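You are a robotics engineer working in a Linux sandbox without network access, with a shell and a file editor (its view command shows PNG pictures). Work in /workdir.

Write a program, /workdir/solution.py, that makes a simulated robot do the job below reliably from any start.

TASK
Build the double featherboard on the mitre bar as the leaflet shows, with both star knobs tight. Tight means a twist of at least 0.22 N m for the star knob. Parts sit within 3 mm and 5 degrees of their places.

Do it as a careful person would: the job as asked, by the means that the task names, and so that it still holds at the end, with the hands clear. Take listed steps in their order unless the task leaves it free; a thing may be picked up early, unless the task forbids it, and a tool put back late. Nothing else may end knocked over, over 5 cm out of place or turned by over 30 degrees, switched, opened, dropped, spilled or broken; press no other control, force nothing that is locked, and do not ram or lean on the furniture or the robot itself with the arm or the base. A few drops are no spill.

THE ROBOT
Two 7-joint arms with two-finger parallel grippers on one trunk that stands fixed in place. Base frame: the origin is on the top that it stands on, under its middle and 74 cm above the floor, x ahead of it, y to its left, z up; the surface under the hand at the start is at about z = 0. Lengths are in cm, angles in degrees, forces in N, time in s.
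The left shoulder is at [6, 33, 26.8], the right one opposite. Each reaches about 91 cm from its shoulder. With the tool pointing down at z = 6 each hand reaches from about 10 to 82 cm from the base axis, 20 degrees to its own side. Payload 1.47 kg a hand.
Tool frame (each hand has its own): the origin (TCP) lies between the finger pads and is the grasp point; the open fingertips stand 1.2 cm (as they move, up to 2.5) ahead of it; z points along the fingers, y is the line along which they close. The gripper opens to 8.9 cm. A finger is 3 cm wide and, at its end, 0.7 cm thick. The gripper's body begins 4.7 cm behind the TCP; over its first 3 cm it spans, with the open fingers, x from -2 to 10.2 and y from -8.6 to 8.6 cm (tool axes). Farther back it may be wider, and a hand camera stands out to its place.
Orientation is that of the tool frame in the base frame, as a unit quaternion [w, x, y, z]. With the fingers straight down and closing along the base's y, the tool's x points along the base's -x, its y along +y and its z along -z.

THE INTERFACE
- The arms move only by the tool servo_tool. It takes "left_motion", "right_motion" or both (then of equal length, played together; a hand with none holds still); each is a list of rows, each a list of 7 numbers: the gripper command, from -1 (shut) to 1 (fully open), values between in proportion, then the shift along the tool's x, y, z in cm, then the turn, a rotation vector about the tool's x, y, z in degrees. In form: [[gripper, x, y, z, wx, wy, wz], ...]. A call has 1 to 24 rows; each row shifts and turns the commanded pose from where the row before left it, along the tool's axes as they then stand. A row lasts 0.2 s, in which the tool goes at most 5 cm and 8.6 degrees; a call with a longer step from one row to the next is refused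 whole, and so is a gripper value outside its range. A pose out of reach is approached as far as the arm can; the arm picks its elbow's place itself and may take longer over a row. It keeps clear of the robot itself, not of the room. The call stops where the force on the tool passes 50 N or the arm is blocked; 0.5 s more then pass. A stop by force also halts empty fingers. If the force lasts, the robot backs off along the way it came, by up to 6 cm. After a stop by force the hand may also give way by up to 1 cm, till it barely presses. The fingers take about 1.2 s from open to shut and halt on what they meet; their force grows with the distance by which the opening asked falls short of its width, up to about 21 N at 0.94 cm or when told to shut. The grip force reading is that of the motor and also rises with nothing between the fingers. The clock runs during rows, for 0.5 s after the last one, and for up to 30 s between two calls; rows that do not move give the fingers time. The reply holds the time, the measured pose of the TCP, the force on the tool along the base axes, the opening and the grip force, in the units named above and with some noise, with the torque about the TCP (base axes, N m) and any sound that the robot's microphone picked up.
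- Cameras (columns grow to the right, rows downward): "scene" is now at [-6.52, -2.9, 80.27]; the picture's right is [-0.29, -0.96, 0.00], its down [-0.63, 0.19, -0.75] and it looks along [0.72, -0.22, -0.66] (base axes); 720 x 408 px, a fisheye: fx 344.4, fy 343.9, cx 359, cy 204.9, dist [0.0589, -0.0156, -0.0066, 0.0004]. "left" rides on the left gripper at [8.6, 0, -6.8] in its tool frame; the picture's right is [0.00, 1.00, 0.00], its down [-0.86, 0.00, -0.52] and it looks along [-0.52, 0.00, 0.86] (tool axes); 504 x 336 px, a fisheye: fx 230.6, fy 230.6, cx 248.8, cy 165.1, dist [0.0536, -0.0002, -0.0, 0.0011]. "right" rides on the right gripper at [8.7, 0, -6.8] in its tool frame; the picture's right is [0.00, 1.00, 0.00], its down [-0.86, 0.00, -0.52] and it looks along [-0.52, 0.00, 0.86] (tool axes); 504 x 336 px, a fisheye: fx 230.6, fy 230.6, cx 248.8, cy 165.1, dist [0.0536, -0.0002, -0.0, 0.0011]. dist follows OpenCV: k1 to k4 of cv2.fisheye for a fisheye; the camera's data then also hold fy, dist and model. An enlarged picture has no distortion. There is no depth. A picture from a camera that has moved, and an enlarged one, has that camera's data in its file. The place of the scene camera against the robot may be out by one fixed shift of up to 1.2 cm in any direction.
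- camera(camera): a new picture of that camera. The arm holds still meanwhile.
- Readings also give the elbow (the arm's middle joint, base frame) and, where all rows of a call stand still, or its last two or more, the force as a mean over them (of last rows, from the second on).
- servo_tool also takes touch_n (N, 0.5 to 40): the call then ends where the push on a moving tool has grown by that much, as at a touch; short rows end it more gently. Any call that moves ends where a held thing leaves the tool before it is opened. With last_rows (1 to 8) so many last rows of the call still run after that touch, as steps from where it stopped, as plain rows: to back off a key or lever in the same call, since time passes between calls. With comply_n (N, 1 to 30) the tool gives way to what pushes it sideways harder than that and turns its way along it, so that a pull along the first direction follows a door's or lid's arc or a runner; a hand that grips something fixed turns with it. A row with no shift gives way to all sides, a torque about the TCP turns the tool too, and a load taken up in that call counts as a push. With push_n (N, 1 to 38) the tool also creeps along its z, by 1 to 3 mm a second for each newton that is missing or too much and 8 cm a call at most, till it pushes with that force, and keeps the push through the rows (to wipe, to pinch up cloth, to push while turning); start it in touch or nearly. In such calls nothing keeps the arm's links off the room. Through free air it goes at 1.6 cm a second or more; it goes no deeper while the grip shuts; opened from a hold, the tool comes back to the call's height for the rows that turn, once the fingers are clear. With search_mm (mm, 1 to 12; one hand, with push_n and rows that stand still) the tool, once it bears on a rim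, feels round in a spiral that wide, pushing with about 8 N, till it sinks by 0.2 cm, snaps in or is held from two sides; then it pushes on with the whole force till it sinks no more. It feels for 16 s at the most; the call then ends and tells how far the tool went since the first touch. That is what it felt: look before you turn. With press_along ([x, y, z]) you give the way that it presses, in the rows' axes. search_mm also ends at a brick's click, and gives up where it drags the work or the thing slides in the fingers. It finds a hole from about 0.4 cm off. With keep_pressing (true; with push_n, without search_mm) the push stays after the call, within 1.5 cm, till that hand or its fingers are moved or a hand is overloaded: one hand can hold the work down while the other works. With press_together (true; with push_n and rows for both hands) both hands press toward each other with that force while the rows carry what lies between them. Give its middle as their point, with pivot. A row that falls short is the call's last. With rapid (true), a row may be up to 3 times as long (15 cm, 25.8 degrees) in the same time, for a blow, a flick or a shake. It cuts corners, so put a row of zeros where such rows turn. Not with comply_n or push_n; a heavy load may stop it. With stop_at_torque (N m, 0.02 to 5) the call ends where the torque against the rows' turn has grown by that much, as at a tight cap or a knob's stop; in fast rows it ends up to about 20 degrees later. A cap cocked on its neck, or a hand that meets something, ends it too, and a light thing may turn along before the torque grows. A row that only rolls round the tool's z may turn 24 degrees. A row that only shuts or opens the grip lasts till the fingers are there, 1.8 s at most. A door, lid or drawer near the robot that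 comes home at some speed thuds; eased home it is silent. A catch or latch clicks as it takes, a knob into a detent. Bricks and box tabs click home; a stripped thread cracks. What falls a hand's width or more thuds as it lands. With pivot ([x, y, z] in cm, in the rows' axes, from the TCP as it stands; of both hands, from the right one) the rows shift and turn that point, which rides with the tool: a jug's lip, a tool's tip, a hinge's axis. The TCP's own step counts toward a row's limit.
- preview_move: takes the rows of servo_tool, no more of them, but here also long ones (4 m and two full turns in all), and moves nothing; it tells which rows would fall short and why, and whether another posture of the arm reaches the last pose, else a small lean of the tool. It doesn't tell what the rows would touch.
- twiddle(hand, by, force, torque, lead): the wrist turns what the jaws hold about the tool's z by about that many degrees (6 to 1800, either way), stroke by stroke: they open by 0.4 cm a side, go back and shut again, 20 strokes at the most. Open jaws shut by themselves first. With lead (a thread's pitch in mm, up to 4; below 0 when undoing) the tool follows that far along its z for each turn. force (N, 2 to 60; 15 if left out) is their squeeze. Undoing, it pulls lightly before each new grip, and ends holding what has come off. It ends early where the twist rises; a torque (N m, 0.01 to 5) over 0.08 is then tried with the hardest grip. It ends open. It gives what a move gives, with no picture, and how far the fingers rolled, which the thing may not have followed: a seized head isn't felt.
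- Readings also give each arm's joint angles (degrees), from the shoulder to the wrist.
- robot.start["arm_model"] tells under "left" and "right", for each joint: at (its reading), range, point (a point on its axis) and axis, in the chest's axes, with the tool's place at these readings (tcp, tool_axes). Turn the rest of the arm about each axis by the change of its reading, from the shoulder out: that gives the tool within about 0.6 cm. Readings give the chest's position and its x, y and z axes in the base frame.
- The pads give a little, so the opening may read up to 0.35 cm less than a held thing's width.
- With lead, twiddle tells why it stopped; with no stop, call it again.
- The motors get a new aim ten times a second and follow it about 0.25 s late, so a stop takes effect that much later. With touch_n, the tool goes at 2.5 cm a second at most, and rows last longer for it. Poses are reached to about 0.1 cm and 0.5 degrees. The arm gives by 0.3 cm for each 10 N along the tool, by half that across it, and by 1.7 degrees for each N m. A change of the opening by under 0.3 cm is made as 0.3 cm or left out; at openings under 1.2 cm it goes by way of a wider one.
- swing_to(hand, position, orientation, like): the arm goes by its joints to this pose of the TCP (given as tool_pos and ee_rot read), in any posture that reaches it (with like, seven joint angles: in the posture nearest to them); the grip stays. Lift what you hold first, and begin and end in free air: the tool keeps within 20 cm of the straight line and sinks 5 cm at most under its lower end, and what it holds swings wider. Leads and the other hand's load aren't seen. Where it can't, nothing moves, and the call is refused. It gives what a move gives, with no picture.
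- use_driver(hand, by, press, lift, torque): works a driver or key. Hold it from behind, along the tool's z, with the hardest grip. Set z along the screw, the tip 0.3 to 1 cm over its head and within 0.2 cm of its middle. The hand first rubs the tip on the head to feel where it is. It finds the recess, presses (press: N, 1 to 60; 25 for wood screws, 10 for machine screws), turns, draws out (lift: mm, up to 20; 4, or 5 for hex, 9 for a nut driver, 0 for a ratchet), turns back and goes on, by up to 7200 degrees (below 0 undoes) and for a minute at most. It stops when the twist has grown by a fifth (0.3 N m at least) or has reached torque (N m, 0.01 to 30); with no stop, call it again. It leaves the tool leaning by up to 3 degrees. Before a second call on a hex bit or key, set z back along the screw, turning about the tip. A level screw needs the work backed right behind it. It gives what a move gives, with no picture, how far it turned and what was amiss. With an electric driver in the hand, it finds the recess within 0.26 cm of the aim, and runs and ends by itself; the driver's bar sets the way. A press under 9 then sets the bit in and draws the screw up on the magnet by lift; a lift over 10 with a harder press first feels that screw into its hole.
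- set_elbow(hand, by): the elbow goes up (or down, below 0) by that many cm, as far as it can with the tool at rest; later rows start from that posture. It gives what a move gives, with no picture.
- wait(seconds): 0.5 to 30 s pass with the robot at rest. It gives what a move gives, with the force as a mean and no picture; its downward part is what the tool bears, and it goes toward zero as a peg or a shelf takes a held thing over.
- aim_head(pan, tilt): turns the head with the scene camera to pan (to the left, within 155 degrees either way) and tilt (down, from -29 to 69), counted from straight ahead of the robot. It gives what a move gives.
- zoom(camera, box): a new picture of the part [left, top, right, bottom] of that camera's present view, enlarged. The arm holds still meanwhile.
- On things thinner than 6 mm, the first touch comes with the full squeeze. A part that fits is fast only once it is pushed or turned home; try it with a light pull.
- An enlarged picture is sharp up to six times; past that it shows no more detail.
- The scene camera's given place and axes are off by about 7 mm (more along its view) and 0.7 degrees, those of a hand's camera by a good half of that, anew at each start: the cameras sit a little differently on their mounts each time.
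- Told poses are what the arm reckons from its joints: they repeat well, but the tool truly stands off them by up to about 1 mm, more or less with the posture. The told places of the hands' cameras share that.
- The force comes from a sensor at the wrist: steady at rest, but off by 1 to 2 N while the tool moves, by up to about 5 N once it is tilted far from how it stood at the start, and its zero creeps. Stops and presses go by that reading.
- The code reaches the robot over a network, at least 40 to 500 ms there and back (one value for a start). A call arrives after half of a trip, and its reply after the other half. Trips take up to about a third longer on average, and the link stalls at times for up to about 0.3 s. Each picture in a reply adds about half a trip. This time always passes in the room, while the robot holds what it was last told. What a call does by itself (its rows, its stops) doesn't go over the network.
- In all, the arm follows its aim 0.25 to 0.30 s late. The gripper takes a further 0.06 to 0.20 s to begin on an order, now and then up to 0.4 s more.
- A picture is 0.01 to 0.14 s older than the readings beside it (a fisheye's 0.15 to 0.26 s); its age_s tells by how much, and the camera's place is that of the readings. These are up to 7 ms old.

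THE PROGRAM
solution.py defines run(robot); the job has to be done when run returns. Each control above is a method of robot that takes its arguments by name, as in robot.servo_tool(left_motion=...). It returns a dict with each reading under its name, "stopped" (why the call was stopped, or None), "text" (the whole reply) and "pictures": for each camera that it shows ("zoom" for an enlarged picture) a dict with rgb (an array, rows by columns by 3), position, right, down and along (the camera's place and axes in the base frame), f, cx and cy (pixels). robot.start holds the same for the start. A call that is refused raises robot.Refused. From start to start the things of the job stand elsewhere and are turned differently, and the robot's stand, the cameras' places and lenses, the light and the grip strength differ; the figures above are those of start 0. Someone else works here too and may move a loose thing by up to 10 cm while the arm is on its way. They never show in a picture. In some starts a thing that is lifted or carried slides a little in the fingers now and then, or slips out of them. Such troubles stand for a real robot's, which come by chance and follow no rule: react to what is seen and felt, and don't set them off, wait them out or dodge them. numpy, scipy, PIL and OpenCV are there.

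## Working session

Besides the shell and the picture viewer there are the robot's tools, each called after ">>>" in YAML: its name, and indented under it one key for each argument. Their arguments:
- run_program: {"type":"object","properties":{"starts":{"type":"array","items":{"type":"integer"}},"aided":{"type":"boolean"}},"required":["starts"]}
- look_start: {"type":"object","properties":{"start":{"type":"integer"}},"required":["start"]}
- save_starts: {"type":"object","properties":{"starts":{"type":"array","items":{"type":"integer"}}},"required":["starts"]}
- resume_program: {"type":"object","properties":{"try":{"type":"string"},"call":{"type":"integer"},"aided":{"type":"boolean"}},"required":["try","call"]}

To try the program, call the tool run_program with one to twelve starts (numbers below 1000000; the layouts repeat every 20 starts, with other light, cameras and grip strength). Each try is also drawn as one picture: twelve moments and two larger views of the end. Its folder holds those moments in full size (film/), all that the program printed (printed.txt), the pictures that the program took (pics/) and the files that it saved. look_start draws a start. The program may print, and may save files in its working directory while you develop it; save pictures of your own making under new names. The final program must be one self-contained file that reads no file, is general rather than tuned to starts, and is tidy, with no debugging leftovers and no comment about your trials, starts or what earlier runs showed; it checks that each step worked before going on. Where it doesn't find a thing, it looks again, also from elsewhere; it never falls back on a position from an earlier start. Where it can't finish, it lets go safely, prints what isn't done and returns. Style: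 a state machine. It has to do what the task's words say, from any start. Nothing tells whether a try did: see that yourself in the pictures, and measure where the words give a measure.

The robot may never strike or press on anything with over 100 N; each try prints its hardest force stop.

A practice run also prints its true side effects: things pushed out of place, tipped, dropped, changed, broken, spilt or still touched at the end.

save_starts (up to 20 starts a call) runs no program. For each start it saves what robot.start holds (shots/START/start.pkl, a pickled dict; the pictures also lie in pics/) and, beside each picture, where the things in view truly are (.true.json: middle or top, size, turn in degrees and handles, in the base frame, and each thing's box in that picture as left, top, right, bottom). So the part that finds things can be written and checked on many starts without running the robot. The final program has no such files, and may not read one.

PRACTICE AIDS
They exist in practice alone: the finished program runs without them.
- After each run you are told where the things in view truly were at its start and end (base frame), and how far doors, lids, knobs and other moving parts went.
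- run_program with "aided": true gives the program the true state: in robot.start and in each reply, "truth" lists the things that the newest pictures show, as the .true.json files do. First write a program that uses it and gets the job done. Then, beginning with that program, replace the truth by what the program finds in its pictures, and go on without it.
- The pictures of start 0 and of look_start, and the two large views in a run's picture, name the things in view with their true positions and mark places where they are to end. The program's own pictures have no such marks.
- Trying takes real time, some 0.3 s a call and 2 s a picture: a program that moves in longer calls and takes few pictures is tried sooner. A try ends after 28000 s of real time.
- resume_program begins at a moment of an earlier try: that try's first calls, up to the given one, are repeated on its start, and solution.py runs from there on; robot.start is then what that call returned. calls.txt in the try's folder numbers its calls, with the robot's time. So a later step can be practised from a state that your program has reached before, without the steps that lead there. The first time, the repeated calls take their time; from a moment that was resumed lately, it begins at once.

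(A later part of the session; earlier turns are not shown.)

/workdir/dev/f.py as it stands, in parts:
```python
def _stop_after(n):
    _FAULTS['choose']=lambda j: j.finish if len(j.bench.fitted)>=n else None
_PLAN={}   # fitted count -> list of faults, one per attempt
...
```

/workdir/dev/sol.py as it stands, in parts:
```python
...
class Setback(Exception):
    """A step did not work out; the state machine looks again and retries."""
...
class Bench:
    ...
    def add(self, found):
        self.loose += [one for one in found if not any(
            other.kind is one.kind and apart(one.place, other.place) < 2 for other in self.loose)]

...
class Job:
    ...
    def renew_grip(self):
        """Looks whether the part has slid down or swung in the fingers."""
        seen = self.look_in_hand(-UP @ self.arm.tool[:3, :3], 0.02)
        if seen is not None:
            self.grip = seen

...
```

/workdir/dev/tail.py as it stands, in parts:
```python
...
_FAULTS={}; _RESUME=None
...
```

```bash
cd /workdir && cat src/6_job.py
```

```text
# ---------------------------------------------------------------- the job

THREAD_PITCH_MM = 1.25
KNOB_TORQUE = 0.35
LEAST_KNOB_TURN = 1400
MAX_RETRIES = 14
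MAX_BUMPS = 2
MAX_SWING = 28.0
CALIBRATION_VIEWS = ((-55, 3, 5), (40, -4, -5), (100, 4, -4), (155, -3, 5), (0, 4, 5), (0, -3, -6))
SEARCH_VIEWS = ((7, 26), (12, 9), (-6, 9), (-6, -9), (12, -9), (7, -26))
FEELING_OFFSETS = [(0, 0, 0)] * 2 + [0.2 * level(0, 0, 0, yaw)[:3, 1] for yaw in (0, 180, 60, 240, 120, 300)]


class Job:
    """The state machine: each state is a method that returns the next one."""

    def __init__(self, robot):
        self.robot = robot
        self.arms = [Arm(robot, "left"), Arm(robot, "right")]
        self.head = Head(robot)
        self.bench = Bench()
        self.retries = 0                # since the last part was fitted
        self.arm = None                 # the arm at work
        self.studs_seen_by = None
        self.part = None                # the part being fetched or held
        self.grip = None                # its pose in the tool's frame
        self.sight_error = np.zeros(3)  # what the hand's camera adds to that pose
        self.hanging_force = 0.0        # what the wrist reads while it hangs free
        self.misses = 0                 # times it came down on the studs' tips
        self.lifted = False
        self.home = False               # it was felt to be seated, or tight
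        self.turned = 0.0

    def run(self):
        state = self.find_bar
        while state:
            try:
                state = state()
            except (Setback, self.robot.Refused) as setback:
                state = self.retry(self.recover, setback)

    def retry(self, state, reason):
        print(reason)
        self.retries += 1
        hopeless = self.retries > MAX_RETRIES or sum(arm.bumps for arm in self.arms) > MAX_BUMPS
        return self.give_up if hopeless else state

    @property
    def step(self):
        return self.bench.todo[0]

    @property
    def kind(self):
        return self.step.kind

    # ---- helpers

    def park(self, arm):
        x, y = self.bench.bar[:2, 3]
        arm.travel(pointing_down((max(x + 7, 35), y + 27 * arm.outward, 24), 90 * arm.outward))

    def use(self, arm):
        self.park(next(other for other in self.arms if other is not arm))
        self.arm = arm

    def use_arm_near(self, place):
        side = place[1, 3] - self.bench.bar[1, 3]
        self.use(self.arms[0 if side > 8 or (side > -8 and place[1, 3] > 6) else 1])

    def stand_over_bar(self, turn=0):
        arm = self.arm
        arm.jaws(FULL_OPENING)
        arm.travel(pointing_down((*arm.bar[:2, 3], CLEAR_Z + 1), self.bench.work_yaw(arm) + turn * arm.outward))

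    def measure_studs(self):
        """Renews this arm's idea of the bar's pose from the studs' tips."""
        arm = self.arm
        capped = [step.y for step in self.bench.fitted if step.kind is KNOB]
        tips = stud_tips(self.step.seat + 1.0, [y for y in STUDS if y not in capped])
        for turn, slack in ((0, 0.1), (50, 0.4), (100, 0.4)):
            self.stand_over_bar(turn)
            view = arm.look(apply(arm.bar, tips.top[:, :3]), 1.2)
            bar = fit([view], tips, arm.bar, (slack, slack, 0, 0, 0, 4 * slack),
                      (2 * slack, slack, 0.05, 0.04))[0]
            if outline_match(view, tips, bar) > 0.45:
                arm.bar, self.studs_seen_by = bar, arm
                return
        raise Setback("the studs are not where they were")

    def descend(self, grasp):
        """Brings the open fingers close over a part, feeling for anything in their way."""
        arm = self.arm
        if apart(arm.aim, grasp.near) > 1 or np.linalg.norm(turn_of(inverse(arm.aim) @ grasp.tool)) > 8:
            arm.travel(grasp.over)
        arm.jaws(grasp.opening)
        if arm.aim[2, 3] > max(grasp.near[2, 3], CLEAR_Z) + 1:
            arm.go(at_height(grasp.near, max(grasp.near[2, 3], CLEAR_Z)))
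        if arm.move(grasp.near, 2.5, touch_n=6.0):
            self.bench.failed_grasps.append(grasp)
            raise Setback(f"something is in the way to the {self.kind.name}")

    def check_hold(self):
        if not self.arm.holds(self.kind):
            raise Setback(f"the {self.kind.name} slipped in the fingers or out of them")

    def held(self):
        return self.arm.tool @ self.grip

    def look_in_hand(self, way, slack):
        """The part's pose in the tool's frame as the hand's camera sees it, or None."""
        arm = self.arm
        view = arm.look(apply(self.held(), self.kind.hull), 0.8)
        self.check_hold()
        view.pose = arm.camera @ arm.mount
        seen = held_place(view, self.kind, shifted(self.grip, self.sight_error), way, slack)
        return shifted(seen.place, -self.sight_error) if seen.match > 0.4 else None

    def renew_grip(self):
        """Looks whether the part has slid down or swung in the fingers."""
        seen = self.look_in_hand(-UP @ self.arm.tool[:3, :3], 0.02)
        if seen is not None:
            self.grip = seen

    def tool_over(self, height):
        """The tool pose that holds the part level over its place, its underside at that height."""
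        arm, kind = self.arm, self.kind
        place = at_height(arm.bar @ self.step.place, height) @ pose(FEELING_OFFSETS[self.misses])
        yaw = self.bench.work_yaw(arm) + (120 if kind is KNOB and arm.side == "left" else 0)
        turn = wrapped(yaw - yaw_of(place @ inverse(self.grip)))
        if kind.long:
            turn = kind.period * round(turn / kind.period)
        return place @ level(0, 0, 0, turn) @ inverse(self.grip)

    def convey(self, target, speed):
        """Moves the held part through free air."""
        stopped = self.arm.move(target, speed)
        self.part.place = self.held()
        self.check_hold()
        if stopped:
            raise Setback(f"carrying the {self.kind.name} was stopped: {stopped}")

    def lift_to(self, height, speed):
        rise = height - self.kind.lowest(self.held())
        if rise > 0.1:
            self.convey(shifted(self.arm.aim, rise * UP), speed)

    def bring_over(self, height, speed):
        over = self.tool_over(height)
        for target in self.arm.turns_to(yaw_of(over))[:-1] + [over]:
            self.convey(target, speed)

    def sink_to(self, height, speed, force):
        """Lowers the held part's underside to that height; tells whether it touched on the way."""
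        drop = self.held()[2, 3] - height
        touched = self.arm.move(shifted(self.arm.aim, -drop * UP), speed, touch_n=force)
        self.check_hold()
        return bool(touched)

    def on_studs(self):
        place = self.held()
        return apart(place, self.arm.bar @ self.step.place) < 0.6 and place[2, 3] < STUD_TIP - 0.45

    def let_go(self):
        """Opens the fingers a little and draws them off the part."""
        arm = self.arm
        if arm.command < -0.9:
            arm.jaws(arm.opening + 1.2)
        if arm.aim[2, 3] < CLEAR_Z:
            arm.move(arm.aim @ pose((0, 0, -2.5)) if tilt_of(arm.aim) < 150 else arm.aim, 4.0)
            arm.rise(CLEAR_Z + 1, 6.0)

    # ---- states: getting ready

    def find_bar(self):
        """Looks for the mitre bar, with the head turned several ways if need be."""
        box = (12, -32, 52, 32)
        for pan, tilt in ((0, 62), (20, 60), (-20, 60)):
            self.head.turn(pan, tilt)
            found = sightings(self.head.look(box), BAR, box, [BOARD_TOP], slack=1.0)
            if found:
                x, y = found[0].place[:2, 3]
                self.bench.bar = level(x, y, BOARD_TOP, wrapped(yaw_of(found[0].place), 180))
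                return self.calibrate
            for arm in self.arms:
                arm.travel(pointing_down((38, 36 * arm.outward, 30), 90 * arm.outward))
        raise Setback("the mitre bar is not in sight")

    def calibrate(self):
        """Learns how a hand's camera truly sits, from views of the bar from several sides."""
        bench, arm = self.bench, next((arm for arm in self.arms if arm.bar is None), None)
        if arm is None:
            return self.survey
        self.use(arm)
        arm.jaws(FULL_OPENING)
        views, bars, cameras = [], [], []
        for turn, x, y in CALIBRATION_VIEWS:
            arm.travel(pointing_down(apply(at_height(bench.bar, TRAVEL_Z), (x, y, 0)),
                                     bench.work_yaw(arm) + (turn + 7 * self.retries) * arm.outward))
            view = arm.look(apply(bench.bar, BAR.hull), 1.5)
            found = sightings(view, BAR, box_round(bench.bar, 4), BOARD_TOP + np.array([-1, 0, 1]), 1.0)
            if found:
                place = fit([view], BAR, found[0].place, (0.3, 0.3, 0.3, 0.7, 0.7, 1), (0.2, 0.1))[0]
                views.append(view)
                bars.append(place @ level(0, 0, 0, 0 if place[:3, 1] @ bench.bar[:3, 1] > 0 else 180))
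                cameras.append(inverse(arm.tool) @ view.told)
        if len(views) < 5:
            raise Setback("the hand's camera does not see the mitre bar well")
        mount, bar = mount_from(views, bars)
        for view in views:
            view.pose = view.told @ mount
        bar, change = fit(views, BAR, bar, (0.2, 0.2, 0, 0, 0, 0.3), (0.15, 0.08, 0.05), (0.2,) * 6)
        if np.median([outline_match(view, BAR, bar) for view in views]) < 0.6:
            raise Setback("the views of the mitre bar do not agree")
        arm.camera = frame(np.mean(cameras, 0)[:3, :3], np.mean(cameras, 0)[:3, 3])
        arm.mount, arm.bar, bench.bar = mount @ change, bar, bar
        return self.calibrate

    def survey(self):
        """Notes where the loose parts lie, from the head with both arms out of the way."""
        bench = self.bench
        for arm in self.arms:
            self.park(arm)
        self.head.turn(0, 62)
        if not bench.fitted:
            view = self.head.look(box_round(bench.bar, 14))
            for found in sightings(view, BAR, box_round(bench.bar, 4), [BOARD_TOP], 0.3)[:1]:
                seen = level(*found.place[:3, 3], wrapped(yaw_of(found.place), 180))
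                self.head.mount = inverse(view.told) @ bench.bar @ inverse(seen) @ view.pose
        bench.loose = []
        views = [(self.head.look(box), box) for box in bench.halves()]
        for view, box in views:
            bench.add(bench.loose_in(view, {step.kind for step in bench.todo}, box))
        known = [one for one in bench.loose if one.kind is self.kind and one.match > 0.75]
        if len(known) < sum(step.kind is self.kind for step in bench.todo):
            for view, box in views:
                bench.add(bench.loose_in(view, [self.kind], box, fallen=True))
        return self.choose

    # ---- states: fetching a part

    def choose(self):
        """Picks the leaflet's next part, the arm on its side and, of two studs, the farther."""
        bench = self.bench
        known = [one for one in bench.loose if one.kind is self.kind]
        if not known:
            return self.search
        self.part = likeliest(known, bench.bar)
        pair = [step for step in bench.todo if step.kind is self.kind]
        pair.sort(key=lambda step: -apart(bench.bar @ step.place, self.part.place))
        bench.todo[:len(pair)] = pair
        self.use_arm_near(self.part.place)
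        if self.studs_seen_by is not self.arm:
            self.measure_studs()
        return self.approach

    def search(self):
        """Looks with the hands' cameras where the part was last known to be, then all over the board."""
        bench = self.bench
        spots = [bench.last_seen[self.kind]] if self.kind in bench.last_seen else []
        for place in spots + [bench.bar @ pose((x, y, 0)) for x, y in SEARCH_VIEWS]:
            self.use_arm_near(place)
            over = pointing_down((*place[:2, 3], TRAVEL_Z + 3), bench.work_yaw(self.arm) + 20 * self.retries)
            if self.arm.posture(over) is not None:
                self.arm.jaws(FULL_OPENING)
                self.arm.travel(over)
                box = box_round(over, 14)
                found = bench.loose_in(self.arm.look(box_corners(box)), [self.kind], box, fallen=True)
                if found:
                    bench.add(found)
                    return self.choose
        bench.false_leads = []
        self.retries += 2
        raise Setback(f"no loose {self.kind.name} is in sight")

    def approach(self):
        """Goes over the part and measures it from high up and from close by."""
        arm, kind, part, bench = self.arm, self.kind, self.part, self.bench
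        arm.travel(bench.view_of(arm, part))
        arm.jaws(FULL_OPENING)
        found = []
        for margin in (1.5, 12.0):
            box = box_round(part.place, margin)
            far = arm.look(apply(part.place, kind.hull), margin + 1)
            seen = bench.loose_in(far, [kind], box)
            if not seen or seen[0].match < 0.8 or kind in bench.last_seen:
                seen = bench.loose_in(far, [kind], box, fallen=True)
            found = seen or found
            if found and found[0].match > 0.7:
                break
        if not found:
            bench.false_leads.append(replace(part))
            return self.retry(self.survey, f"the {kind.name} is no longer where it was")
        expected = part.place
        part.place = likeliest(found, expected).place
        if apart(part.place, expected) > 2.5:
            return self.retry(self.choose, f"the {kind.name} has moved")
        self.descend(bench.grasp_for(arm, part))
        seen = close_place(far, arm.look(apply(part.place, kind.hull), 0.8), part)
        if seen.match < 0.4:
            bench.false_leads.append(replace(part))
            return self.retry(self.approach, f"the {kind.name} does not lie as it seemed")
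        part.place = seen.place
        return self.grasp

    def grasp(self):
        """Closes the fingers on the part and notes how it looks in them."""
        arm, kind, part = self.arm, self.kind, self.part
        grasp = self.bench.grasp_for(arm, part)
        self.descend(grasp)
        touched = arm.move(grasp.tool, 2.0, touch_n=4.0)
        if not touched or arm.aim[2, 3] < grasp.tool[2, 3] + 0.15:
            arm.jaws(0.0)
        if not arm.holds(kind):
            self.bench.failed_grasps.append(grasp)
            self.let_go()
            return self.retry(self.approach, f"the fingers did not get hold of the {kind.name}")
        self.bench.add_stand(part)
        self.grip, self.sight_error = inverse(arm.tool) @ part.place, np.zeros(3)
        self.lifted, self.home, self.misses, self.turned = True, False, 0, 0.0
        if tilt_of(part.place) > MAX_TILT:
            return self.retry(self.set_down, f"the {kind.name} has to be stood up")
        seen = self.look_in_hand((1, 0, 0), 0.1)
        if seen is not None:
            error = (seen[:3, 3] - self.grip[:3, 3]) * (1, 0, 1)
            if np.linalg.norm(error) < 0.35 and part.flat:
                self.sight_error = error
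            self.grip = shifted(seen, -self.sight_error)
        return self.carry

    def carry(self):
        """Brings the part over the studs; where there is room it stays low, in case it should fall."""
        arm = self.arm
        low_way, height = self.bench.route(self.part, arm.bar @ self.step.place)
        self.convey(shifted(arm.aim, 1.5 * UP), 3.0)
        if np.linalg.norm(low_way) > 3:
            self.lift_to(LOW_CARRY, 6.0)
            self.convey(shifted(arm.aim, low_way), 8.0)
        self.lift_to(height, 8.0)
        self.bring_over(height, 10.0)
        return self.enter

    # ---- states: fitting a part

    def enter(self):
        """Lines the part up as it now sits in the fingers and feels it onto the studs' tips."""
        self.renew_grip()
        if tilt_of(self.grip) < 180 - MAX_SWING:
            raise Setback(f"the {self.kind.name} has swung in the fingers")
        self.hanging_force = self.arm.value("ft_force")[2]
        self.bring_over(STUD_TIP + 1.0, 3.0)
        touched = self.sink_to(STUD_TIP - 0.8, 0.7, 5.0)
        if self.kind is KNOB:
            return self.start_thread if touched else self.miss
        return self.lower if self.on_studs() else self.miss

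    def miss(self):
        """Lifts the part off the tips for another try, a little to one side."""
        self.lift_to(STUD_TIP + 1.5, 3.0)
        if self.misses + 1 == len(FEELING_OFFSETS):
            raise Setback(f"the {self.kind.name} does not go onto the studs")
        self.misses += 1
        return self.enter

    def lower(self):
        """Slides the part down the studs until it or the fingertips meet the stack."""
        seat = BOARD_TOP + self.step.seat
        for _ in range(3):
            tips = finger_corners(self.arm.tool, self.kind.width)[:, 2].min()
            stop = seat + max(self.held()[2, 3] - tips, 0)
            if self.held()[2, 3] < stop + 0.6 or not self.sink_to(stop + 0.4, 2.5, 8.0):
                self.sink_to(seat - 0.3, 0.4, 3.0)
            if self.held()[2, 3] < stop + 0.3:
                self.home = True
                return self.verify
            self.renew_grip()
        raise Setback(f"the {self.kind.name} sticks on the studs")

    def start_thread(self):
        """Turns the knob into its first thread and tries it with a light pull before letting go."""
        arm = self.arm
        rows = [np.r_[0, 0, 0, -8.0 * self.grip[:3, 2]]] * 24
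        arm.servo(rows, push_n=4.0, pivot=self.grip[:3, 3].tolist(), stop_at_torque=0.15)
        arm.aim = start = arm.tool
        for _ in range(8):
            arm.move(shifted(arm.aim, 0.1 * UP), 0.5)
            arm.rest(3)
            self.check_hold()
            if arm.value("ft_force")[2] < self.hanging_force - 2.0:
                arm.move(shifted(arm.aim, -0.1 * UP), 0.5)
                self.part.place = self.held()
                return self.tighten
            if arm.tool[2, 3] > start[2, 3] + 0.3:
                break
        return self.miss

    def tighten(self):
        """Takes the knob squarely on the stud's axis and screws it down until the twist rises."""
        arm, knob = self.arm, self.part.place
        arm.jaws(KNOB.width + 1.2)
        yaw = yaw_of(arm.aim) + wrapped(yaw_of(knob) + 90 - yaw_of(arm.aim), KNOB.period)
        tool = pointing_down((*(arm.bar @ self.step.place)[:2, 3],
                              knob[2, 3] + KNOB.grip_z + fingertips(KNOB.width)), yaw)
        arm.go(at_height(tool, max(tool[2, 3], arm.aim[2, 3])), 4.0)
        arm.move(tool, 2.0, touch_n=4.0)
        stopped = None
        while not stopped and self.turned < 3 * LEAST_KNOB_TURN:
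            stopped = arm.twiddle(by=1080, lead=THREAD_PITCH_MM, torque=KNOB_TORQUE)
            self.turned += max(abs(arm.reading.get("fingers rolled", 0.0)), 0 if stopped else 360)
        if "torque" not in (stopped or ""):
            raise Setback(f"the star knob does not get tight: {stopped or 'it keeps turning'}")
        if self.turned < LEAST_KNOB_TURN:
            arm.twiddle(by=-self.turned - 360, lead=-THREAD_PITCH_MM)
            self.turned = 0.0
            raise Setback("the star knob binds before it is down")
        self.home = True
        return self.verify

    def verify(self):
        """Lets go and looks from over the bar whether the part lies in its place."""
        arm, kind, bench = self.arm, self.kind, self.bench
        self.let_go()
        self.studs_seen_by = None
        place = arm.bar @ self.step.place
        for turn in (0, 70) if self.home else (0,):
            self.stand_over_bar(turn)
            seen = fitted_place(arm.look(apply(place, kind.hull), 0.8), kind, place)
            if seen.match > 0.45:
                break
        else:
            self.lifted = False
            bench.note_fall(self.part)
            return self.choose
        if kind is KNOB and not self.home:
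            self.part.place = seen.place
            return self.tighten
        print(f"{kind.name} fitted")
        bench.fitted.append(bench.todo.pop(0))
        bench.loose.remove(self.part)
        bench.failed_grasps = []
        self.lifted, self.retries = False, 0
        if not bench.todo:
            return self.finish
        self.measure_studs()
        return self.choose

    # ---- states: trouble and the end

    def set_down(self):
        """Puts the held part on a free spot of the board, to take it afresh."""
        arm = self.arm
        tool = self.bench.rest_for(arm, self.part, self.grip)
        arm.rise(arm.aim[2, 3] + 2.0, 3.0)
        arm.travel(shifted(tool, 2.5 * UP))
        arm.move(shifted(tool, -0.8 * UP), 1.0, touch_n=3.0)
        self.part.place, self.lifted = self.held(), False
        self.let_go()
        return self.choose

    def recover(self):
        """After a setback: finds out what the hand holds and carries on from there."""
        if self.arm and self.arm.loaded():
            return self.verify if self.on_studs() else self.set_down
        if self.lifted:
            return self.verify
        if self.arm:
            self.let_go()
        return self.survey if all(arm.bar is not None for arm in self.arms) else self.find_bar

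    def finish(self):
        self.clear_hands()
        print("the featherboard is built")

    def give_up(self):
        with suppress(Setback, self.robot.Refused):
            if self.arm and self.arm.loaded() and not self.on_studs():
                self.set_down()
        self.clear_hands()
        print("not done:", ", ".join(step.kind.name for step in self.bench.todo))

    def clear_hands(self):
        with suppress(Setback, self.robot.Refused):
            if self.arm:
                if self.arm.loaded():
                    self.arm.move(at_height(self.arm.aim, 3.0), 2.0, touch_n=3.0)
                self.let_go()
                for arm in self.arms:
                    self.park(arm)

    def note(self, *things):
        pass


def run(robot):
    Job(robot).run()
```

```bash
cd /workdir && cat dev/build.sh dev/tail.py dev/flib.py dev/faults.py dev/show.sh dev/truth.py dev/ed.py dev/stat.py
```

```text
#!/bin/bash
# build.sh            -> clean solution.py
# build.sh dev [run/job_N.pkl|-] [faults.py] -> with logging tail, resume state and faults
cd /workdir; cat src/[0-9]_*.py > solution.py; cp solution.py dev/sol.py
[ -n "$1" ] && cat dev/tail.py >> solution.py
if [ -n "$2" ] && [ "$2" != "-" ]; then python3 -c "
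import sys,zlib,base64,re
print('_RESUME=(%s,%r)'%(re.search(r'job_(\d+)',sys.argv[1]).group(1),base64.b64encode(zlib.compress(open(sys.argv[1],'rb').read())).decode()))" "$2" >> solution.py; fi
[ -n "$3" ] && cat "$3" >> solution.py
python3 -m py_compile solution.py && python3 -m pyflakes dev/sol.py 2>/dev/null; true


# ======== DEV ONLY
import pickle as _pk, io as _io, zlib as _z, base64 as _b64, time as _time
def _fmt(x):
    if isinstance(x,np.ndarray) and x.shape==(4,4):
        r=turn_of(x) if x[2,2]>-0.3 else turn_of(pose(turn=(0,180,0))@x)
        return '<%.2f %.2f %.2f|%.1f %.1f %.1f>'%(*x[:3,3],*r)
    if isinstance(x,Sighting): return '%s%s m%.2f t%.2f'%(x.kind.name[:6],_fmt(x.place),x.match,x.tint)
    if isinstance(x,(float,np.floating)): return '%.2f'%x
    if isinstance(x,(list,tuple,np.ndarray)): return '['+' '.join(_fmt(v) for v in x)+']'
    return str(x).replace('\n',' | ')
_LOG=open('log.txt','w'); _STATE=[]; _N=[0]; _J=[None]; _print=print
def _note(*things):
    j=_J[0]
    _print('  #%d'%_N[0],*[_fmt(t) for t in things],file=_LOG,flush=True)
    _STATE.append((_N[0],[(t.kind.name,t.place,t.match) if isinstance(t,Sighting) else _fmt(t) if isinstance(t,list) else t for t in things],{a.side:(a.mount,a.camera,a.bar) for a in j.arms},j.arm and j.arm.side))
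    _pk.dump(_STATE,open('state.pkl','wb'))
Job.note=lambda self,*t:_note(*t)
def print(*a,**k):
    _print('#%d'%_N[0],*a,file=_LOG,flush=True)
    if not str(a[0]).endswith('fitted'): _print(*[str(x)[:110] for x in a])
_KINDS=[BAR,WALNUT,MAPLE,STRAP,SPACER,WASHER,KNOB]
def _enc(o):
    if isinstance(o,Kind): return ('@k',_KINDS.index(o))
    if isinstance(o,_Spy): return ('@r',)
    if isinstance(o,np.ndarray): return ('@z',o.shape) if o.size>20000 else ('@a',o.tolist())
    if isinstance(o,(np.floating,np.integer)): return o.item()
    if isinstance(o,dict): return ('@d',[(_enc(k),_enc(v)) for k,v in o.items() if k not in('truth','image','smooth','field')])
    if isinstance(o,(list,tuple)): return [_enc(v) for v in o]
    if isinstance(o,Arm) and _enc.seen.get(id(o)): return ('@arm',o.side)
    if type(o).__name__ in ('Job','Arm','Head','Bench','View','Step','Sighting','Grasp'):
        _enc.seen[id(o)]=1; return ('@o',type(o).__name__,_enc(o.__dict__))
    return o
def _dec(o,robot,arms):
    if isinstance(o,list): return [_dec(v,robot,arms) for v in o]
    if not isinstance(o,tuple): return o
    if o[0]=='@k': return _KINDS[o[1]]
    if o[0]=='@r': return robot
    if o[0]=='@z': return np.zeros(o[1],np.uint8)
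    if o[0]=='@a': return np.array(o[1])
    if o[0]=='@d': return {_dec(k,robot,arms):_dec(v,robot,arms) for k,v in o[1]}
    if o[0]=='@arm': return arms[o[1]]
    x=object.__new__(globals()[o[1]]); x.__dict__.update(_dec(o[2],robot,arms))
    if o[1]=='Arm': arms[x.side]=x
    return x
def _wrap(owner,name,after):
    f=getattr(owner,name) if owner else globals()[name]
    def g(*a,**k):
        r=f(*a,**k); after(r,*a,**k); return r
    g.__name__=name
    if owner: setattr(owner,name,g)
    else: globals()[name]=g
_wrap(Bench,'loose_in',lambda r,*a,**k:_note('loose',k or '',r))
_wrap(Bench,'grasp_for',lambda r,*a:_note('grasp_for',r.tool,r.opening) if tilt_of(r.tool)<178 else None)
_wrap(Bench,'rest_for',lambda r,*a:_note('rest_for',r))
_wrap(None,'resting_place',lambda r,v,kind,g:_note('resting',r,[outline_match(x,kind,r) for x in v]))
_wrap(None,'fitted_place',lambda r,v,kind,p:_note('verify',inverse(p)@r.place,r.match,'absent:',[_fp(v,s.kind,_J[0].arm.bar@s.place).match for s in _J[0].bench.todo[1:2]]))
_fp=lambda v,k,p,f=fitted_place.__closure__:[c.cell_contents for c in f if getattr(c.cell_contents,'__name__','')=='fitted_place'][0](v,k,p)
_wrap(None,'held_place',lambda r,v,kind,*a:_note('held',_J[0].grip,shifted(r.place,-_J[0].sight_error),r.match,kind.name[:6],'ref' if a[-1]>0.05 else ''))
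_wrap(Job,'measure_studs',lambda r,j:_note('studs',j.arm.bar))
_wrap(Job,'sink_to',lambda r,j,*a:_note('sunk',j.held()[2,3],'seat',BOARD_TOP+j.step.seat,r,j.arm.value('ft_force')))
_wrap(Job,'calibrate',lambda r,j:_note('calibrated',j.arm.bar,j.arm.mount))
_wrap(Job,'tighten',lambda r,j:_note('tight',j.turned))
def _state(name):
    f=getattr(Job,name)
    def g(self):
        if name=='choose':
            _enc.seen={}; _pk.dump(_enc(self),open('job_%d.pkl'%_N[0],'wb'))
        _print('#%d'%_N[0],'>',name,self.bench.todo and self.kind.name if name=='choose' else '',file=_LOG,flush=True)
        hook=_FAULTS.get(name)
        return (hook and hook(self)) or f(self)
    g.__name__=name; setattr(Job,name,g)
for _n in 'find_bar survey choose search approach grasp carry enter miss lower start_thread tighten verify set_down recover finish give_up'.split(): _state(_n)
class _Spy:
    def __init__(s,r): s._r=r; s.start=r.start; s.Refused=r.Refused; s.elbow=0; s.f=open('trace.txt','w')
    def __getattr__(s,n):
        def f(**k):
            r=getattr(s._r,n)(**k); _N[0]+=1
            if 'left_elbow' in r:
                h=k.get('hand') or ('left' if 'left_motion' in k else 'right')
                s.elbow=max(s.elbow,r['left_elbow'][1]) if _N[0]>8 else 0
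                _print(_N[0],n,h,r['t'],r[h+'_tool_pos'],'F',r[h+'_ft_force'],'T',r[h+'_wrist_torque'],'w',r[h+'_gripper_width'],'e',r[h+'_elbow'][1],'j4',r[h+'_joint angles'][3],'j7',r[h+'_joint angles'][6],'g',r[h+'_finger_force'],(r['stopped'] or '')[:160],[l[:200] for l in r['text'].split('\n') if not l.startswith(('t:','left_','right_','chest','head pan','stopped')) and 'joints allow' not in l] or '',file=s.f,flush=True)
            else: _print(_N[0],n,k,file=s.f,flush=True)
            if 'truth' in r and n=='zoom': _print('   truth',[(t['name'],t['centre'],t['yaw'],t['tilt']) for t in r['truth'] if 'board' not in t['name']],file=s.f,flush=True)
            return r
        return f
_FAULTS={}; _RESUME=None
def run(robot):
    s=_Spy(robot)
    if _RESUME:
        _N[0]=_RESUME[0]; j=_dec(_pk.loads(_z.decompress(_b64.b64decode(_RESUME[1]))),s,{}); Job.find_bar=Job.choose
        for a in j.arms: a.__dict__.setdefault('bumps',0)
        j.bench.__dict__.update({k:v for k,v in Bench().__dict__.items() if k not in j.bench.__dict__})
    else: j=Job(s)
    _J[0]=j; j.run(); print('max left elbow y',s.elbow)
def _stop_after(n):
    _FAULTS['choose']=lambda j: j.finish if len(j.bench.fitted)>=n else None
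_PLAN={}   # fitted count -> list of faults, one per attempt
def _next(j,kinds):
    q=_PLAN.get(len(j.bench.fitted),[])
    return q.pop(0) if q and q[0][0] in kinds else None
def _carry(j):
    f=_next(j,('drop',))
    if f:
        _,xy,height,turn=f; arm=j.arm
        j.convey(shifted(arm.aim,1.5*UP),3.0); j.lift_to(max(height,6.3),8.0)
        h=j.held(); goal=apply(j.bench.bar,(*xy,0)) if xy else h[:3,3]
        t=nudged(arm.aim,np.r_[goal[:2]-h[:2,3],0,0,0,0])
        t=t@pose(turn=turn); t=shifted(t,(max(height,6.3)-j.kind.lowest(t@j.grip))*UP); j.convey(t,8.0)
        j.convey(shifted(t,(height-j.kind.lowest(t@j.grip))*UP),4.0)
        arm.jaws(arm.opening+1.0); arm.rest(3); arm.move(shifted(arm.aim,4*UP),6.0); arm.jaws(0.0); _note('FORCED DROP'); j.check_hold()
_FAULTS['carry']=_carry
_BIAS=[None]
def _enter(j):
    if _BIAS[0] is not None: j.arm.bar=shifted(j.arm.bar,-_BIAS[0]); _BIAS[0]=None
    f=_next(j,('bias','fall'))
    if f:
        _BIAS[0]=np.r_[f[1],0.0]; j.arm.bar=shifted(j.arm.bar,_BIAS[0]); _note('FORCED',f)
        if f[0]=='fall':
            j.bring_over(STUD_TIP+1.0,3.0); j.arm.bar=shifted(j.arm.bar,-_BIAS[0]); _BIAS[0]=None
            j.arm.jaws(j.arm.opening+1.0); j.arm.rest(3); j.arm.move(shifted(j.arm.aim,4*UP),6.0); j.arm.jaws(0.0); j.check_hold()
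_FAULTS['enter']=_enter
def _unbias(j):
    if _BIAS[0] is not None: j.arm.bar=shifted(j.arm.bar,-_BIAS[0]); _BIAS[0]=None
_FAULTS['verify']=_unbias; _FAULTS['tighten']=_unbias
_PLAN.update({0:[('fall',(2.0,4.0)),('fall',(4.0,8.0))],2:[('fall',(1.0,1.5))],3:[('fall',(1.0,-2.0)),('fall',(3.0,-6.0))],4:[('fall',(3.5,0.0))],5:[('fall',(-0.6,4.0))],6:[('fall',(2.2,1.0))]})
_stop_after(7)
#!/bin/bash
# compact log of a run
d=$(ls -d /workdir/runs/$1* | head -1)
grep -v "resting <.*\[[-0-9.]*\]$\|studs <\| held <\| sunk \|> carry\|> grasp\|> lower\|> enter\|> approach\|> verify\|> recover\|> choose\|calibrated" $d/log.txt | sed "s/{'fallen': True}/F/; s/-0\.0 /0 /g; s/ 0\.0 / 0 /g; s/|0\.0 /|0 /g" | cut -c1-${2:-170}
import re,sys,glob
seen={}
for l in open(glob.glob('/workdir/runs/%s*'%sys.argv[1])[0]+'/trace.txt'):
    if re.match(r'\d+ ',l): n=l.split()[0]
    elif 'truth' in l:
        for x in eval(l.split('truth')[1]):
            if any(k in x[0] for k in sys.argv[2:]):
                key=(x[0],tuple(round(v/0.6) for v in x[1]),round(x[3]/5))
                if key not in seen: seen[key]=1; print(n,x[0][:6],*x[1:],end='; ')
print()

def sub(path, pairs):
    path='/workdir/src/'+path
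    s=open(path).read()
    for a,b in pairs:
        assert s.count(a)==1,(a,s.count(a))
        s=s.replace(a,b)
    open(path,'w').write(s)
def between(path,a,b,new):
    path='/workdir/src/'+path
    s=open(path).read(); assert s.count(a)==1,a; i=s.index(a); j=s.index(b,i); open(path,'w').write(s[:i]+new+s[j:])
import sys,glob,re,numpy as np
for d in sorted(glob.glob('/workdir/runs/%s*'%sys.argv[1])):
    L=open(d+'/log.txt').read().split('\n'); T=open(d+'/trace.txt').read().split('\n')
    ver=[(float(re.search(r'> (-?[\d.]+) absent',l).group(1)),l.split()[0]) for l in L if 'verify <' in l]
    held=[(float(re.findall(r'> (-?[\d.]+) ',l)[-1]),l.split()[0]) for l in L if ' held <' in l]
    near=[(float(re.search(r'\[(\S+) (\S+)\]',l).group(2)),l.split()[0]) for l in L if ' resting <' in l and re.search(r'\[(\S+) (\S+)\]',l)]
    miss=[];kind=''
    for l in L:
        if '> choose' in l: kind=l.split('choose ')[1][:6]
        if '> miss' in l: miss.append(kind+l.split()[0])
    sl=[]
    for l in L:
        if ' held <' in l and 'ref' not in l:
            a,b=[np.array(list(map(float,re.split(r'[ |]',x)))) for x in re.findall(r'<([^>]*)>',l)]
            if np.abs(a-b)[:3].max()>0.08 or np.abs(a-b)[3:].max()>2: sl.append(l.split()[0]+str(np.round(b-a,2).tolist()))
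    F=[(np.linalg.norm(eval(m.group(1))),l.split()[0]) for l in T for m in [re.search(r' F (\[[^\]]*\])',l)] if m]
    print(d.split('/')[-1],'verify',sorted(ver)[:2],'held',min(held),'near',sorted(near)[:3],'F %.1f #%s'%max(F),'tight',[l.split()[-1][:4] for l in L if ' tight ' in l],'miss',miss,'slides',sl)
```

```bash
cd /workdir/dev && cat > faults.py <<'E'
_PLAN.update({5:[('fall',(-0.6,4.0))],6:[('fall',(2.2,1.0))]})
_stop_after(7)
E
cat flib.py faults.py > f.py && cd .. && dev/build.sh dev runs/013_start0/job_243.pkl dev/f.py && tail -c 300 solution.py
```

```text
,4*UP),6.0); j.arm.jaws(0.0); j.check_hold()
_FAULTS['enter']=_enter
def _unbias(j):
    if _BIAS[0] is not None: j.arm.bar=shifted(j.arm.bar,-_BIAS[0]); _BIAS[0]=None
_FAULTS['verify']=_unbias; _FAULTS['tighten']=_unbias
_PLAN.update({5:[('fall',(-0.6,4.0))],6:[('fall',(2.2,1.0))]})
_stop_after(7)
```

>>> resume_program:
  try: "runs/013_start0"
  call: 243
  aided: true

```text
start 0: the program ran to its end; ended at 739 s after 220 calls; force stops 0; side effects: none; picture: runs/028_start0/film.png
truly, at the start (base frame, cm): walnut comb middle [41.7, 26.3, 2.8], turned -86.0 degrees; maple comb middle [41.7, -22.8, 2.8], turned -93.0 degrees; clamp strap middle [40.5, 2.0, 3.2], turned -90.0 degrees; spacer middle [31.5, 22.0, 3.1], turned -90.0 degrees; thick washer middle [25.0, 22.0, 3.3], turned -90.0 degrees; spacer middle [31.5, 28.0, 3.1], turned -90.0 degrees; thick washer middle [25.0, 28.0, 3.3], turned -90.0 degrees; star knob middle [29.5, -18.0, 3.4], turned -90.0 degrees; star knob middle [29.5, -25.5, 3.4], turned -90.0 degrees; mitre bar middle [28.5, 2.0, 6.1], turned -90.0 degrees; featherboard kit board middle [34.5, 2.0, 1.8], turned -90.0 degrees; featherboard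 leaflet middle [63.6, 7.9, 13.3], turned -88.0 degrees
truly, at the end (base frame, cm): walnut comb middle [29.7, 1.1, 3.7], turned -90.0 degrees; maple comb middle [29.7, 1.1, 7.5], turned -90.0 degrees; clamp strap middle [28.5, 1.8, 8.7], turned -90.0 degrees; spacer middle [28.5, -2.5, 5.6], turned -91.0 degrees; thick washer middle [28.5, 6.5, 9.3], turned -23.0 degrees; spacer middle [28.5, 6.4, 5.6], turned -90.0 degrees; thick washer middle [28.5, -2.6, 9.3], turned -120.0 degrees; star knob middle [29.5, -18.0, 3.4], turned -90.0 degrees; star knob middle [29.5, -25.5, 3.4], turned -90.0 degrees; mitre bar middle [28.5, 1.9, 6.1], turned -90.0 degrees; featherboard kit board middle [34.5, 2.0, 1.8], turned -90.0 degrees; featherboard leaflet middle [63.6, 7.9, 13.3], turned -88.0 degrees
the thick washer slipped in the fingers or out of them
the right hand cannot get at the thick washer
the thick washer slipped in the fingers or out of them
the fingers did not get hold of the thick washer
the fingers did not get hold of the thick washer
the fingers did not get hold of the thick washer
the featherboard is built
max left elbow y 32.98
```

```bash
cd /workdir && dev/show.sh 028 200; python3 dev/truth.py 028 washer
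```

```text
  #253 loose  [thick <24.96 21.93 3.09|0 0 0.0> m0.98 t1.39]
  #258 resting <24.96 21.89 3.20|0 0 0.0> [0.98 0.75]
  #258 resting <24.96 22.06 2.72|1.2 0 0.0> [0.99 0.54]
  #258 resting <24.96 21.55 4.10|-0.1 0.1 0.0> [0.93 0.21]
  #267 FORCED [fall [-0.60 4.00]]
#272 the thick washer slipped in the fingers or out of them
  #279 verify <-0.01 -0.04 0.00|0 0 0.0> 0.29 absent: [0.00]
  #289 loose  []
  #289 loose F [thick <28.02 1.43 8.75|32.1 1.9 -162.2> m0.89 t2.29]
#289 the right hand cannot get at the thick washer
#289 > survey 
  #294 loose  [star k<29.42 -25.61 1.97|0 0 -0.3> m0.84 t1.42 star k<29.40 -18.08 1.97|0 0 0.2> m0.84 t1.41]
  #294 loose  [thick <25.37 28.48 2.01|0 0 0.0> m0.84 t0.87]
  #294 loose F [thick <27.73 1.51 9.13|0 0 -0.0> m0.91 t0.00]
  #294 loose F [thick <25.37 28.48 2.01|0 0 0.0> m0.84 t0.87 thick <28.18 1.52 8.33|0 0 -0.0> m0.94 t0.35]
  #298 grasp_for <25.15 28.87 4.74|-10.5 -6.0 -119.7> 4.00
  #302 loose  [thick <24.88 27.93 3.09|0 0 0.0> m0.97 t1.30]
  #302 loose F [thick <24.88 27.93 3.09|0 0 0.0> m0.97 t1.30]
  #302 grasp_for <25.00 27.52 5.13|-9.2 -7.0 -104.8> 4.00
  #308 resting <24.90 27.91 3.20|0 0 -0.0> [0.97 0.83]
  #308 resting <24.70 28.32 2.00|0 0 0.0> [0.79 0.28]
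  #308 resting <25.16 27.47 4.53|0 0 -0.0> [0.65 -0.03]
  #308 grasp_for <25.01 27.50 5.23|-9.2 -7.0 -104.8> 4.00
#321 > miss 
  #334 verify <0.04 0.08 -0.05|0 0 -0.0> 0.89 absent: [0.00]
#334 thick washer fitted
  #345 loose  []
  #345 loose F [thick <27.76 1.48 9.13|0 0 -0.0> m0.94 t1.96]
  #350 resting <27.77 1.48 9.13|0 0 -0.0> [0.97 0.89]
  #350 resting <27.77 1.48 9.13|0 0 -0.0> [0.97 0.89]
  #361 FORCED [fall [2.20 1.00]]
#366 the thick washer slipped in the fingers or out of them
  #375 verify <-0.02 0.03 0.01|0 0 0.0> 0.28 absent: [0.00]
  #385 loose  []
  #385 loose F [thick <30.51 7.44 8.83|1.0 20.2 -29.5> m0.71 t1.74]
  #385 grasp_for <31.24 7.21 11.27|-10.8 -1.7 -12.5> 4.00
  #391 resting <30.53 7.41 8.81|-0.9 19.6 -29.5> [0.71 0.72]
  #391 resting <30.62 7.43 8.33|0 0 -29.1> [0.40 0.31]
  #391 resting <30.59 7.39 9.13|0 0 -29.1> [0.42 0.32]
  #391 grasp_for <30.83 7.06 11.40|-11.3 7.8 -27.9> 4.00
#400 the fingers did not get hold of the thick washer
  #400 grasp_for <31.25 7.26 11.18|-2.2 12.8 166.9> 4.00
  #404 loose  []
  #404 loose F [thick <30.67 7.67 8.33|0 0 -0.0> m0.90 t1.31]
  #410 resting <30.67 7.67 8.33|0 0 0.0> [0.90 0.88]
  #410 resting <30.67 7.67 8.33|0 0 0.0> [0.90 0.88]
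#416 the fingers did not get hold of the thick washer
  #420 loose  []
  #420 loose F [thick <30.88 7.37 8.33|0 0 0.0> m0.78 t1.27]
  #425 resting <30.88 7.37 8.33|0 0 -0.0> [0.78 0.72]
  #425 resting <30.88 7.37 8.33|0 0 -0.0> [0.78 0.72]
#431 the fingers did not get hold of the thick washer
  #435 loose  []
  #435 loose F [thick <30.90 7.82 8.33|0 0 0.0> m0.88 t1.05]
  #441 resting <30.91 7.83 8.33|0 0 0.0> [0.87 0.64]
  #441 resting <31.27 7.68 9.13|0 0 -0.0> [0.71 0.06]
  #460 verify <0.03 0.06 -0.02|0 0 0.0> 0.66 absent: [0.00]
#460 thick washer fitted
#461 > finish 
#463 the featherboard is built
#463 max left elbow y 32.98
249 thick  [25.0, 22.0, 3.3] -90.0 0; 249 thick  [25.0, 28.0, 3.3] -90.0 0; 279 thick  [27.9, 1.5, 9.3] -90.0 0; 319 thick  [28.5, -2.5, 11.9] -113.0 1; 334 thick  [28.5, -2.5, 9.3] -112.0 0; 375 thick  [30.7, 7.5, 8.8] -90.0 20; 404 thick  [30.8, 7.8, 8.4] -88.0 0; 420 thick  [30.9, 7.4, 8.4] -86.0 0; 420 thick  [28.4, -2.4, 9.3] -113.0 0; 435 thick  [31.0, 8.0, 8.4] -77.0 0; 450 thick  [28.4, 6.5, 11.8] -28.0 0; 460 thick  [28.5, 6.5, 9.3] -23.0 0; 
```

```bash
cd /workdir/dev && cat > f.py <<'E'
_DONE=set()
def _enter(j):
    n=len(j.bench.fitted)
    if n in (3,4,5) and n not in _DONE:
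        _DONE.add(n); j.renew_grip(); raise Setback("FORCED swing")
_FAULTS['enter']=_enter
def _tighten(j):
    global LEAST_KNOB_TURN
    n=len(j.bench.fitted)
    LEAST_KNOB_TURN=2500 if (n==7 and n not in _DONE) else 1400
    _DONE.add(n)
_FAULTS['tighten']=_tighten
E
cd .. && dev/build.sh dev runs/013_start0/job_180.pkl dev/f.py
```

```text
(no output)
```

>>> resume_program:
  try: "runs/013_start0"
  call: 180
  aided: true

```text
start 0: the program ran to its end; ended at 1129 s after 365 calls; force stops 0; side effects: none; picture: runs/029_start0/film.png
truly, at the start (base frame, cm): walnut comb middle [41.7, 26.3, 2.8], turned -86.0 degrees; maple comb middle [41.7, -22.8, 2.8], turned -93.0 degrees; clamp strap middle [40.5, 2.0, 3.2], turned -90.0 degrees; spacer middle [31.5, 22.0, 3.1], turned -90.0 degrees; thick washer middle [25.0, 22.0, 3.3], turned -90.0 degrees; spacer middle [31.5, 28.0, 3.1], turned -90.0 degrees; thick washer middle [25.0, 28.0, 3.3], turned -90.0 degrees; star knob middle [29.5, -18.0, 3.4], turned -90.0 degrees; star knob middle [29.5, -25.5, 3.4], turned -90.0 degrees; mitre bar middle [28.5, 2.0, 6.1], turned -90.0 degrees; featherboard kit board middle [34.5, 2.0, 1.8], turned -90.0 degrees; featherboard leaflet middle [63.6, 7.9, 13.3], turned -88.0 degrees
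truly, at the end (base frame, cm): walnut comb middle [29.7, 1.1, 3.7], turned -89.0 degrees; maple comb middle [29.6, 1.2, 7.5], turned -89.0 degrees; clamp strap middle [28.4, 1.9, 8.7], turned -89.0 degrees; spacer middle [28.5, -2.6, 5.6], turned -102.0 degrees; thick washer middle [28.4, 6.4, 9.2], turned 47.0 degrees; spacer middle [28.4, 6.5, 5.6], turned -89.0 degrees; thick washer middle [28.6, -2.6, 9.2], turned -113.0 degrees; star knob middle [28.4, 6.4, 10.8], turned 101.0 degrees; star knob middle [28.6, -2.6, 10.8], turned 102.0 degrees; mitre bar middle [28.5, 1.9, 6.1], turned -89.0 degrees; featherboard kit board middle [34.5, 2.0, 1.8], turned -90.0 degrees; featherboard leaflet middle [63.6, 7.9, 13.3], turned -88.0 degrees
FORCED swing
FORCED swing
FORCED swing
the left arm cannot swing there: it found no way there; nothing moved
the left arm cannot swing there: it found no way there; nothing moved
the left arm cannot swing there: it found no way there; nothing moved
the left arm cannot swing there: it found no way there; nothing moved
-2109.0 is not a number from -1800 to 1800
the featherboard is built
max left elbow y 33.0
```

```bash
cd /workdir && dev/show.sh 029 200; grep -n "twiddle" runs/029_start0/trace.txt | cut -c1-330
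```

```text
  #188 loose  [maple <40.17 -22.11 1.89|0 0 -3.2> m0.99 t1.30]
  #188 loose F [maple <40.17 -22.11 1.89|0 0 -3.2> m0.99 t1.30]
  #193 resting <40.19 -22.12 2.00|0 0 -3.2> [0.97 0.96]
  #193 resting <39.90 -22.58 0.00|0 0 -3.2> [0.52 0.27]
#204 FORCED swing
#206 > set_down 
  #206 rest_for <38.42 -14.99 4.51|0.3 -0.3 89.9>
  #217 loose  [maple <37.14 -15.01 1.90|0 0 0.4> m0.99 t1.40]
  #217 loose F [maple <37.14 -15.01 1.90|0 0 0.4> m0.99 t1.40]
  #222 resting <37.15 -15.01 2.00|0 0 0.4> [0.98 0.96]
  #222 resting <36.89 -15.49 0.00|0 0 0.4> [0.53 0.27]
  #242 verify <-0.08 0.02 -0.08|0 0 -0.1> 0.87 absent: [0.09]
#242 maple comb fitted
  #247 loose  [clamp <40.36 2.03 2.78|0 0 -0.0> m0.96 t1.01]
  #252 resting <40.36 2.03 2.80|0 0 -0.0> [0.96 0.95]
  #252 resting <40.37 1.97 2.80|0 0 0.0> [0.93 0.92]
  #252 resting <40.48 2.54 4.53|0 0 0.1> [0.34 0.30]
#261 FORCED swing
#263 > set_down 
  #263 rest_for <36.40 -11.01 4.13|0.3 -0.3 89.9>
  #274 loose  [clamp <36.27 -10.97 1.95|0 0 0.0> m0.97 t0.97]
  #279 resting <36.29 -11.03 2.00|0 0 0.1> [0.92 0.95]
  #279 resting <36.20 -11.37 0.38|-0.6 0.1 -0.8> [0.55 0.33]
  #279 resting <36.29 -10.97 2.00|0 0 0.1> [0.96 0.95]
  #297 verify <-0.06 -0.03 -0.07|0 0 0.3> 0.82 absent: [0.24]
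#297 clamp strap fitted
  #308 loose  [thick <24.91 21.94 3.10|0 0 0.0> m0.98 t1.36]
  #313 resting <24.91 21.91 3.20|0 0 -0.0> [0.98 0.88]
  #313 resting <24.92 22.13 2.56|1.7 -0.3 0.0> [0.98 0.44]
  #313 resting <24.93 21.59 4.07|-0.4 0.3 0.0> [0.88 0.20]
#324 FORCED swing
#326 > set_down 
  #326 rest_for <36.42 -6.96 4.02|-0.4 -0.1 -150.1>
#328 the left arm cannot swing there: it found no way there; nothing moved
#330 > set_down 
  #330 rest_for <36.42 -6.96 4.02|-0.4 -0.1 -150.1>
#331 the left arm cannot swing there: it found no way there; nothing moved
#333 > set_down 
  #333 rest_for <36.42 -6.96 4.02|-0.4 -0.1 -150.1>
#334 the left arm cannot swing there: it found no way there; nothing moved
#336 > set_down 
  #336 rest_for <36.42 -6.96 4.02|-0.4 -0.1 -150.1>
#337 the left arm cannot swing there: it found no way there; nothing moved
#339 > set_down 
  #339 rest_for <36.42 -6.96 4.02|-0.4 -0.1 -150.1>
  #356 loose  [thick <36.16 -6.93 1.90|0 0 0.0> m0.98 t2.77]
  #361 resting <36.21 -6.94 2.00|0 0 -0.0> [0.95 0.93]
  #361 resting <35.66 -7.05 0.60|0.1 -0.3 0.0> [0.91 0.41]
  #361 resting <36.53 -6.85 3.20|0 0 0.0> [0.88 0.11]
#372 > miss 
#377 > miss 
#382 > miss 
  #395 verify <-0.06 -0.02 -0.06|0 0 0.0> 0.88 absent: [0.00]
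#395 thick washer fitted
  #403 grasp_for <25.15 28.09 4.74|5.2 9.1 -59.9> 4.00
  #407 loose  [thick <24.93 27.91 3.10|0 0 0.0> m0.98 t1.39]
  #407 grasp_for <25.04 27.50 5.13|-9.2 -7.0 -104.8> 4.00
  #413 resting <24.91 27.90 3.20|0 0 0.0> [0.98 0.84]
  #413 resting <25.11 28.20 2.00|0 0 0.0> [0.91 0.23]
  #413 resting <24.77 27.70 4.53|0 0 -0.0> [0.86 -0.05]
  #413 grasp_for <25.02 27.48 5.23|-9.2 -7.0 -104.8> 4.00
  #434 verify <0.06 0.07 -0.05|0 0 -0.0> 0.89 absent: [0.20]
#434 thick washer fitted
  #445 loose  [star k<29.38 -17.98 2.00|0 0 0.1> m0.96 t0.99]
  #450 resting <29.39 -17.99 2.00|0 0 0.1> [0.96 0.81]
#463 > start_thread 
#473 > tighten 
#478 -2109.0 is not a number from -1800 to 1800
  #486 verify <0.04 -0.10 0.03|0 0 17.1> 0.88 absent: [0.00]
#486 > tighten 
  #490 tight 1750.00
  #496 verify <0.03 -0.14 0.04|0 0 11.0> 0.86 absent: [0.00]
#496 star knob fitted
  #501 loose  [star k<29.39 -25.49 1.99|0 0 0.1> m0.94 t1.06]
  #506 resting <29.38 -25.48 2.00|0 0 0.0> [0.94 0.80]
  #506 resting <29.34 -26.36 0.00|0 0 -0.4> [0.66 0.12]
#519 > start_thread 
#525 > tighten 
  #530 tight 1763.00
  #538 verify <-0.00 -0.03 0.02|0 0 12.4> 0.80 absent: []
#538 star knob fitted
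#538 > finish 
#540 the featherboard is built
#540 max left elbow y 33.0
345:477 twiddle right 822.4 [28.41, 6.46, 12.84] F [0.3, 0.7, -0.1] T [-0.08, 0.08, 0.0] w 5.21 e -14.71 j4 124.6 j7 104.8 g 0.0  ['fingers rolled: 880.0', 'strokes: 6']
346:478 twiddle right 894.9 [28.33, 6.44, 12.42] F [0.3, 0.3, 0.0] T [-0.03, 0.07, -0.01] w 5.21 e -18.22 j4 126.6 j7 43.1 g 0.1 the twist at the wrist rose to the torque asked for ['fingers rolled: 869.0', 'strokes: 7']
359:490 twiddle right 925.1 [28.38, 6.61, 12.64] F [0.3, 0.4, 0.0] T [-0.05, 0.08, -0.01] w 5.21 e -27.38 j4 128.9 j7 -36.2 g 0.1 the twist at the wrist rose to the torque asked for ['fingers rolled: 1.0', 'strokes: 2']
404:529 twiddle right 1043.0 [28.39, -2.58, 12.66] F [0.1, 0.5, -0.3] T [-0.05, 0.05, -0.01] w 5.21 e -25.99 j4 142.9 j7 164.5 g 0.1  ['fingers rolled: 930.0', 'strokes: 6']
405:530 twiddle right 1114.5 [28.41, -2.62, 12.56] F [0.7, 0.3, -0.2] T [-0.03, 0.12, -0.01] w 5.21 e -29.89 j4 144.6 j7 60.8 g 0.1 the twist at the wrist rose to the torque asked for ['fingers rolled: 833.0', 'strokes: 7']
```

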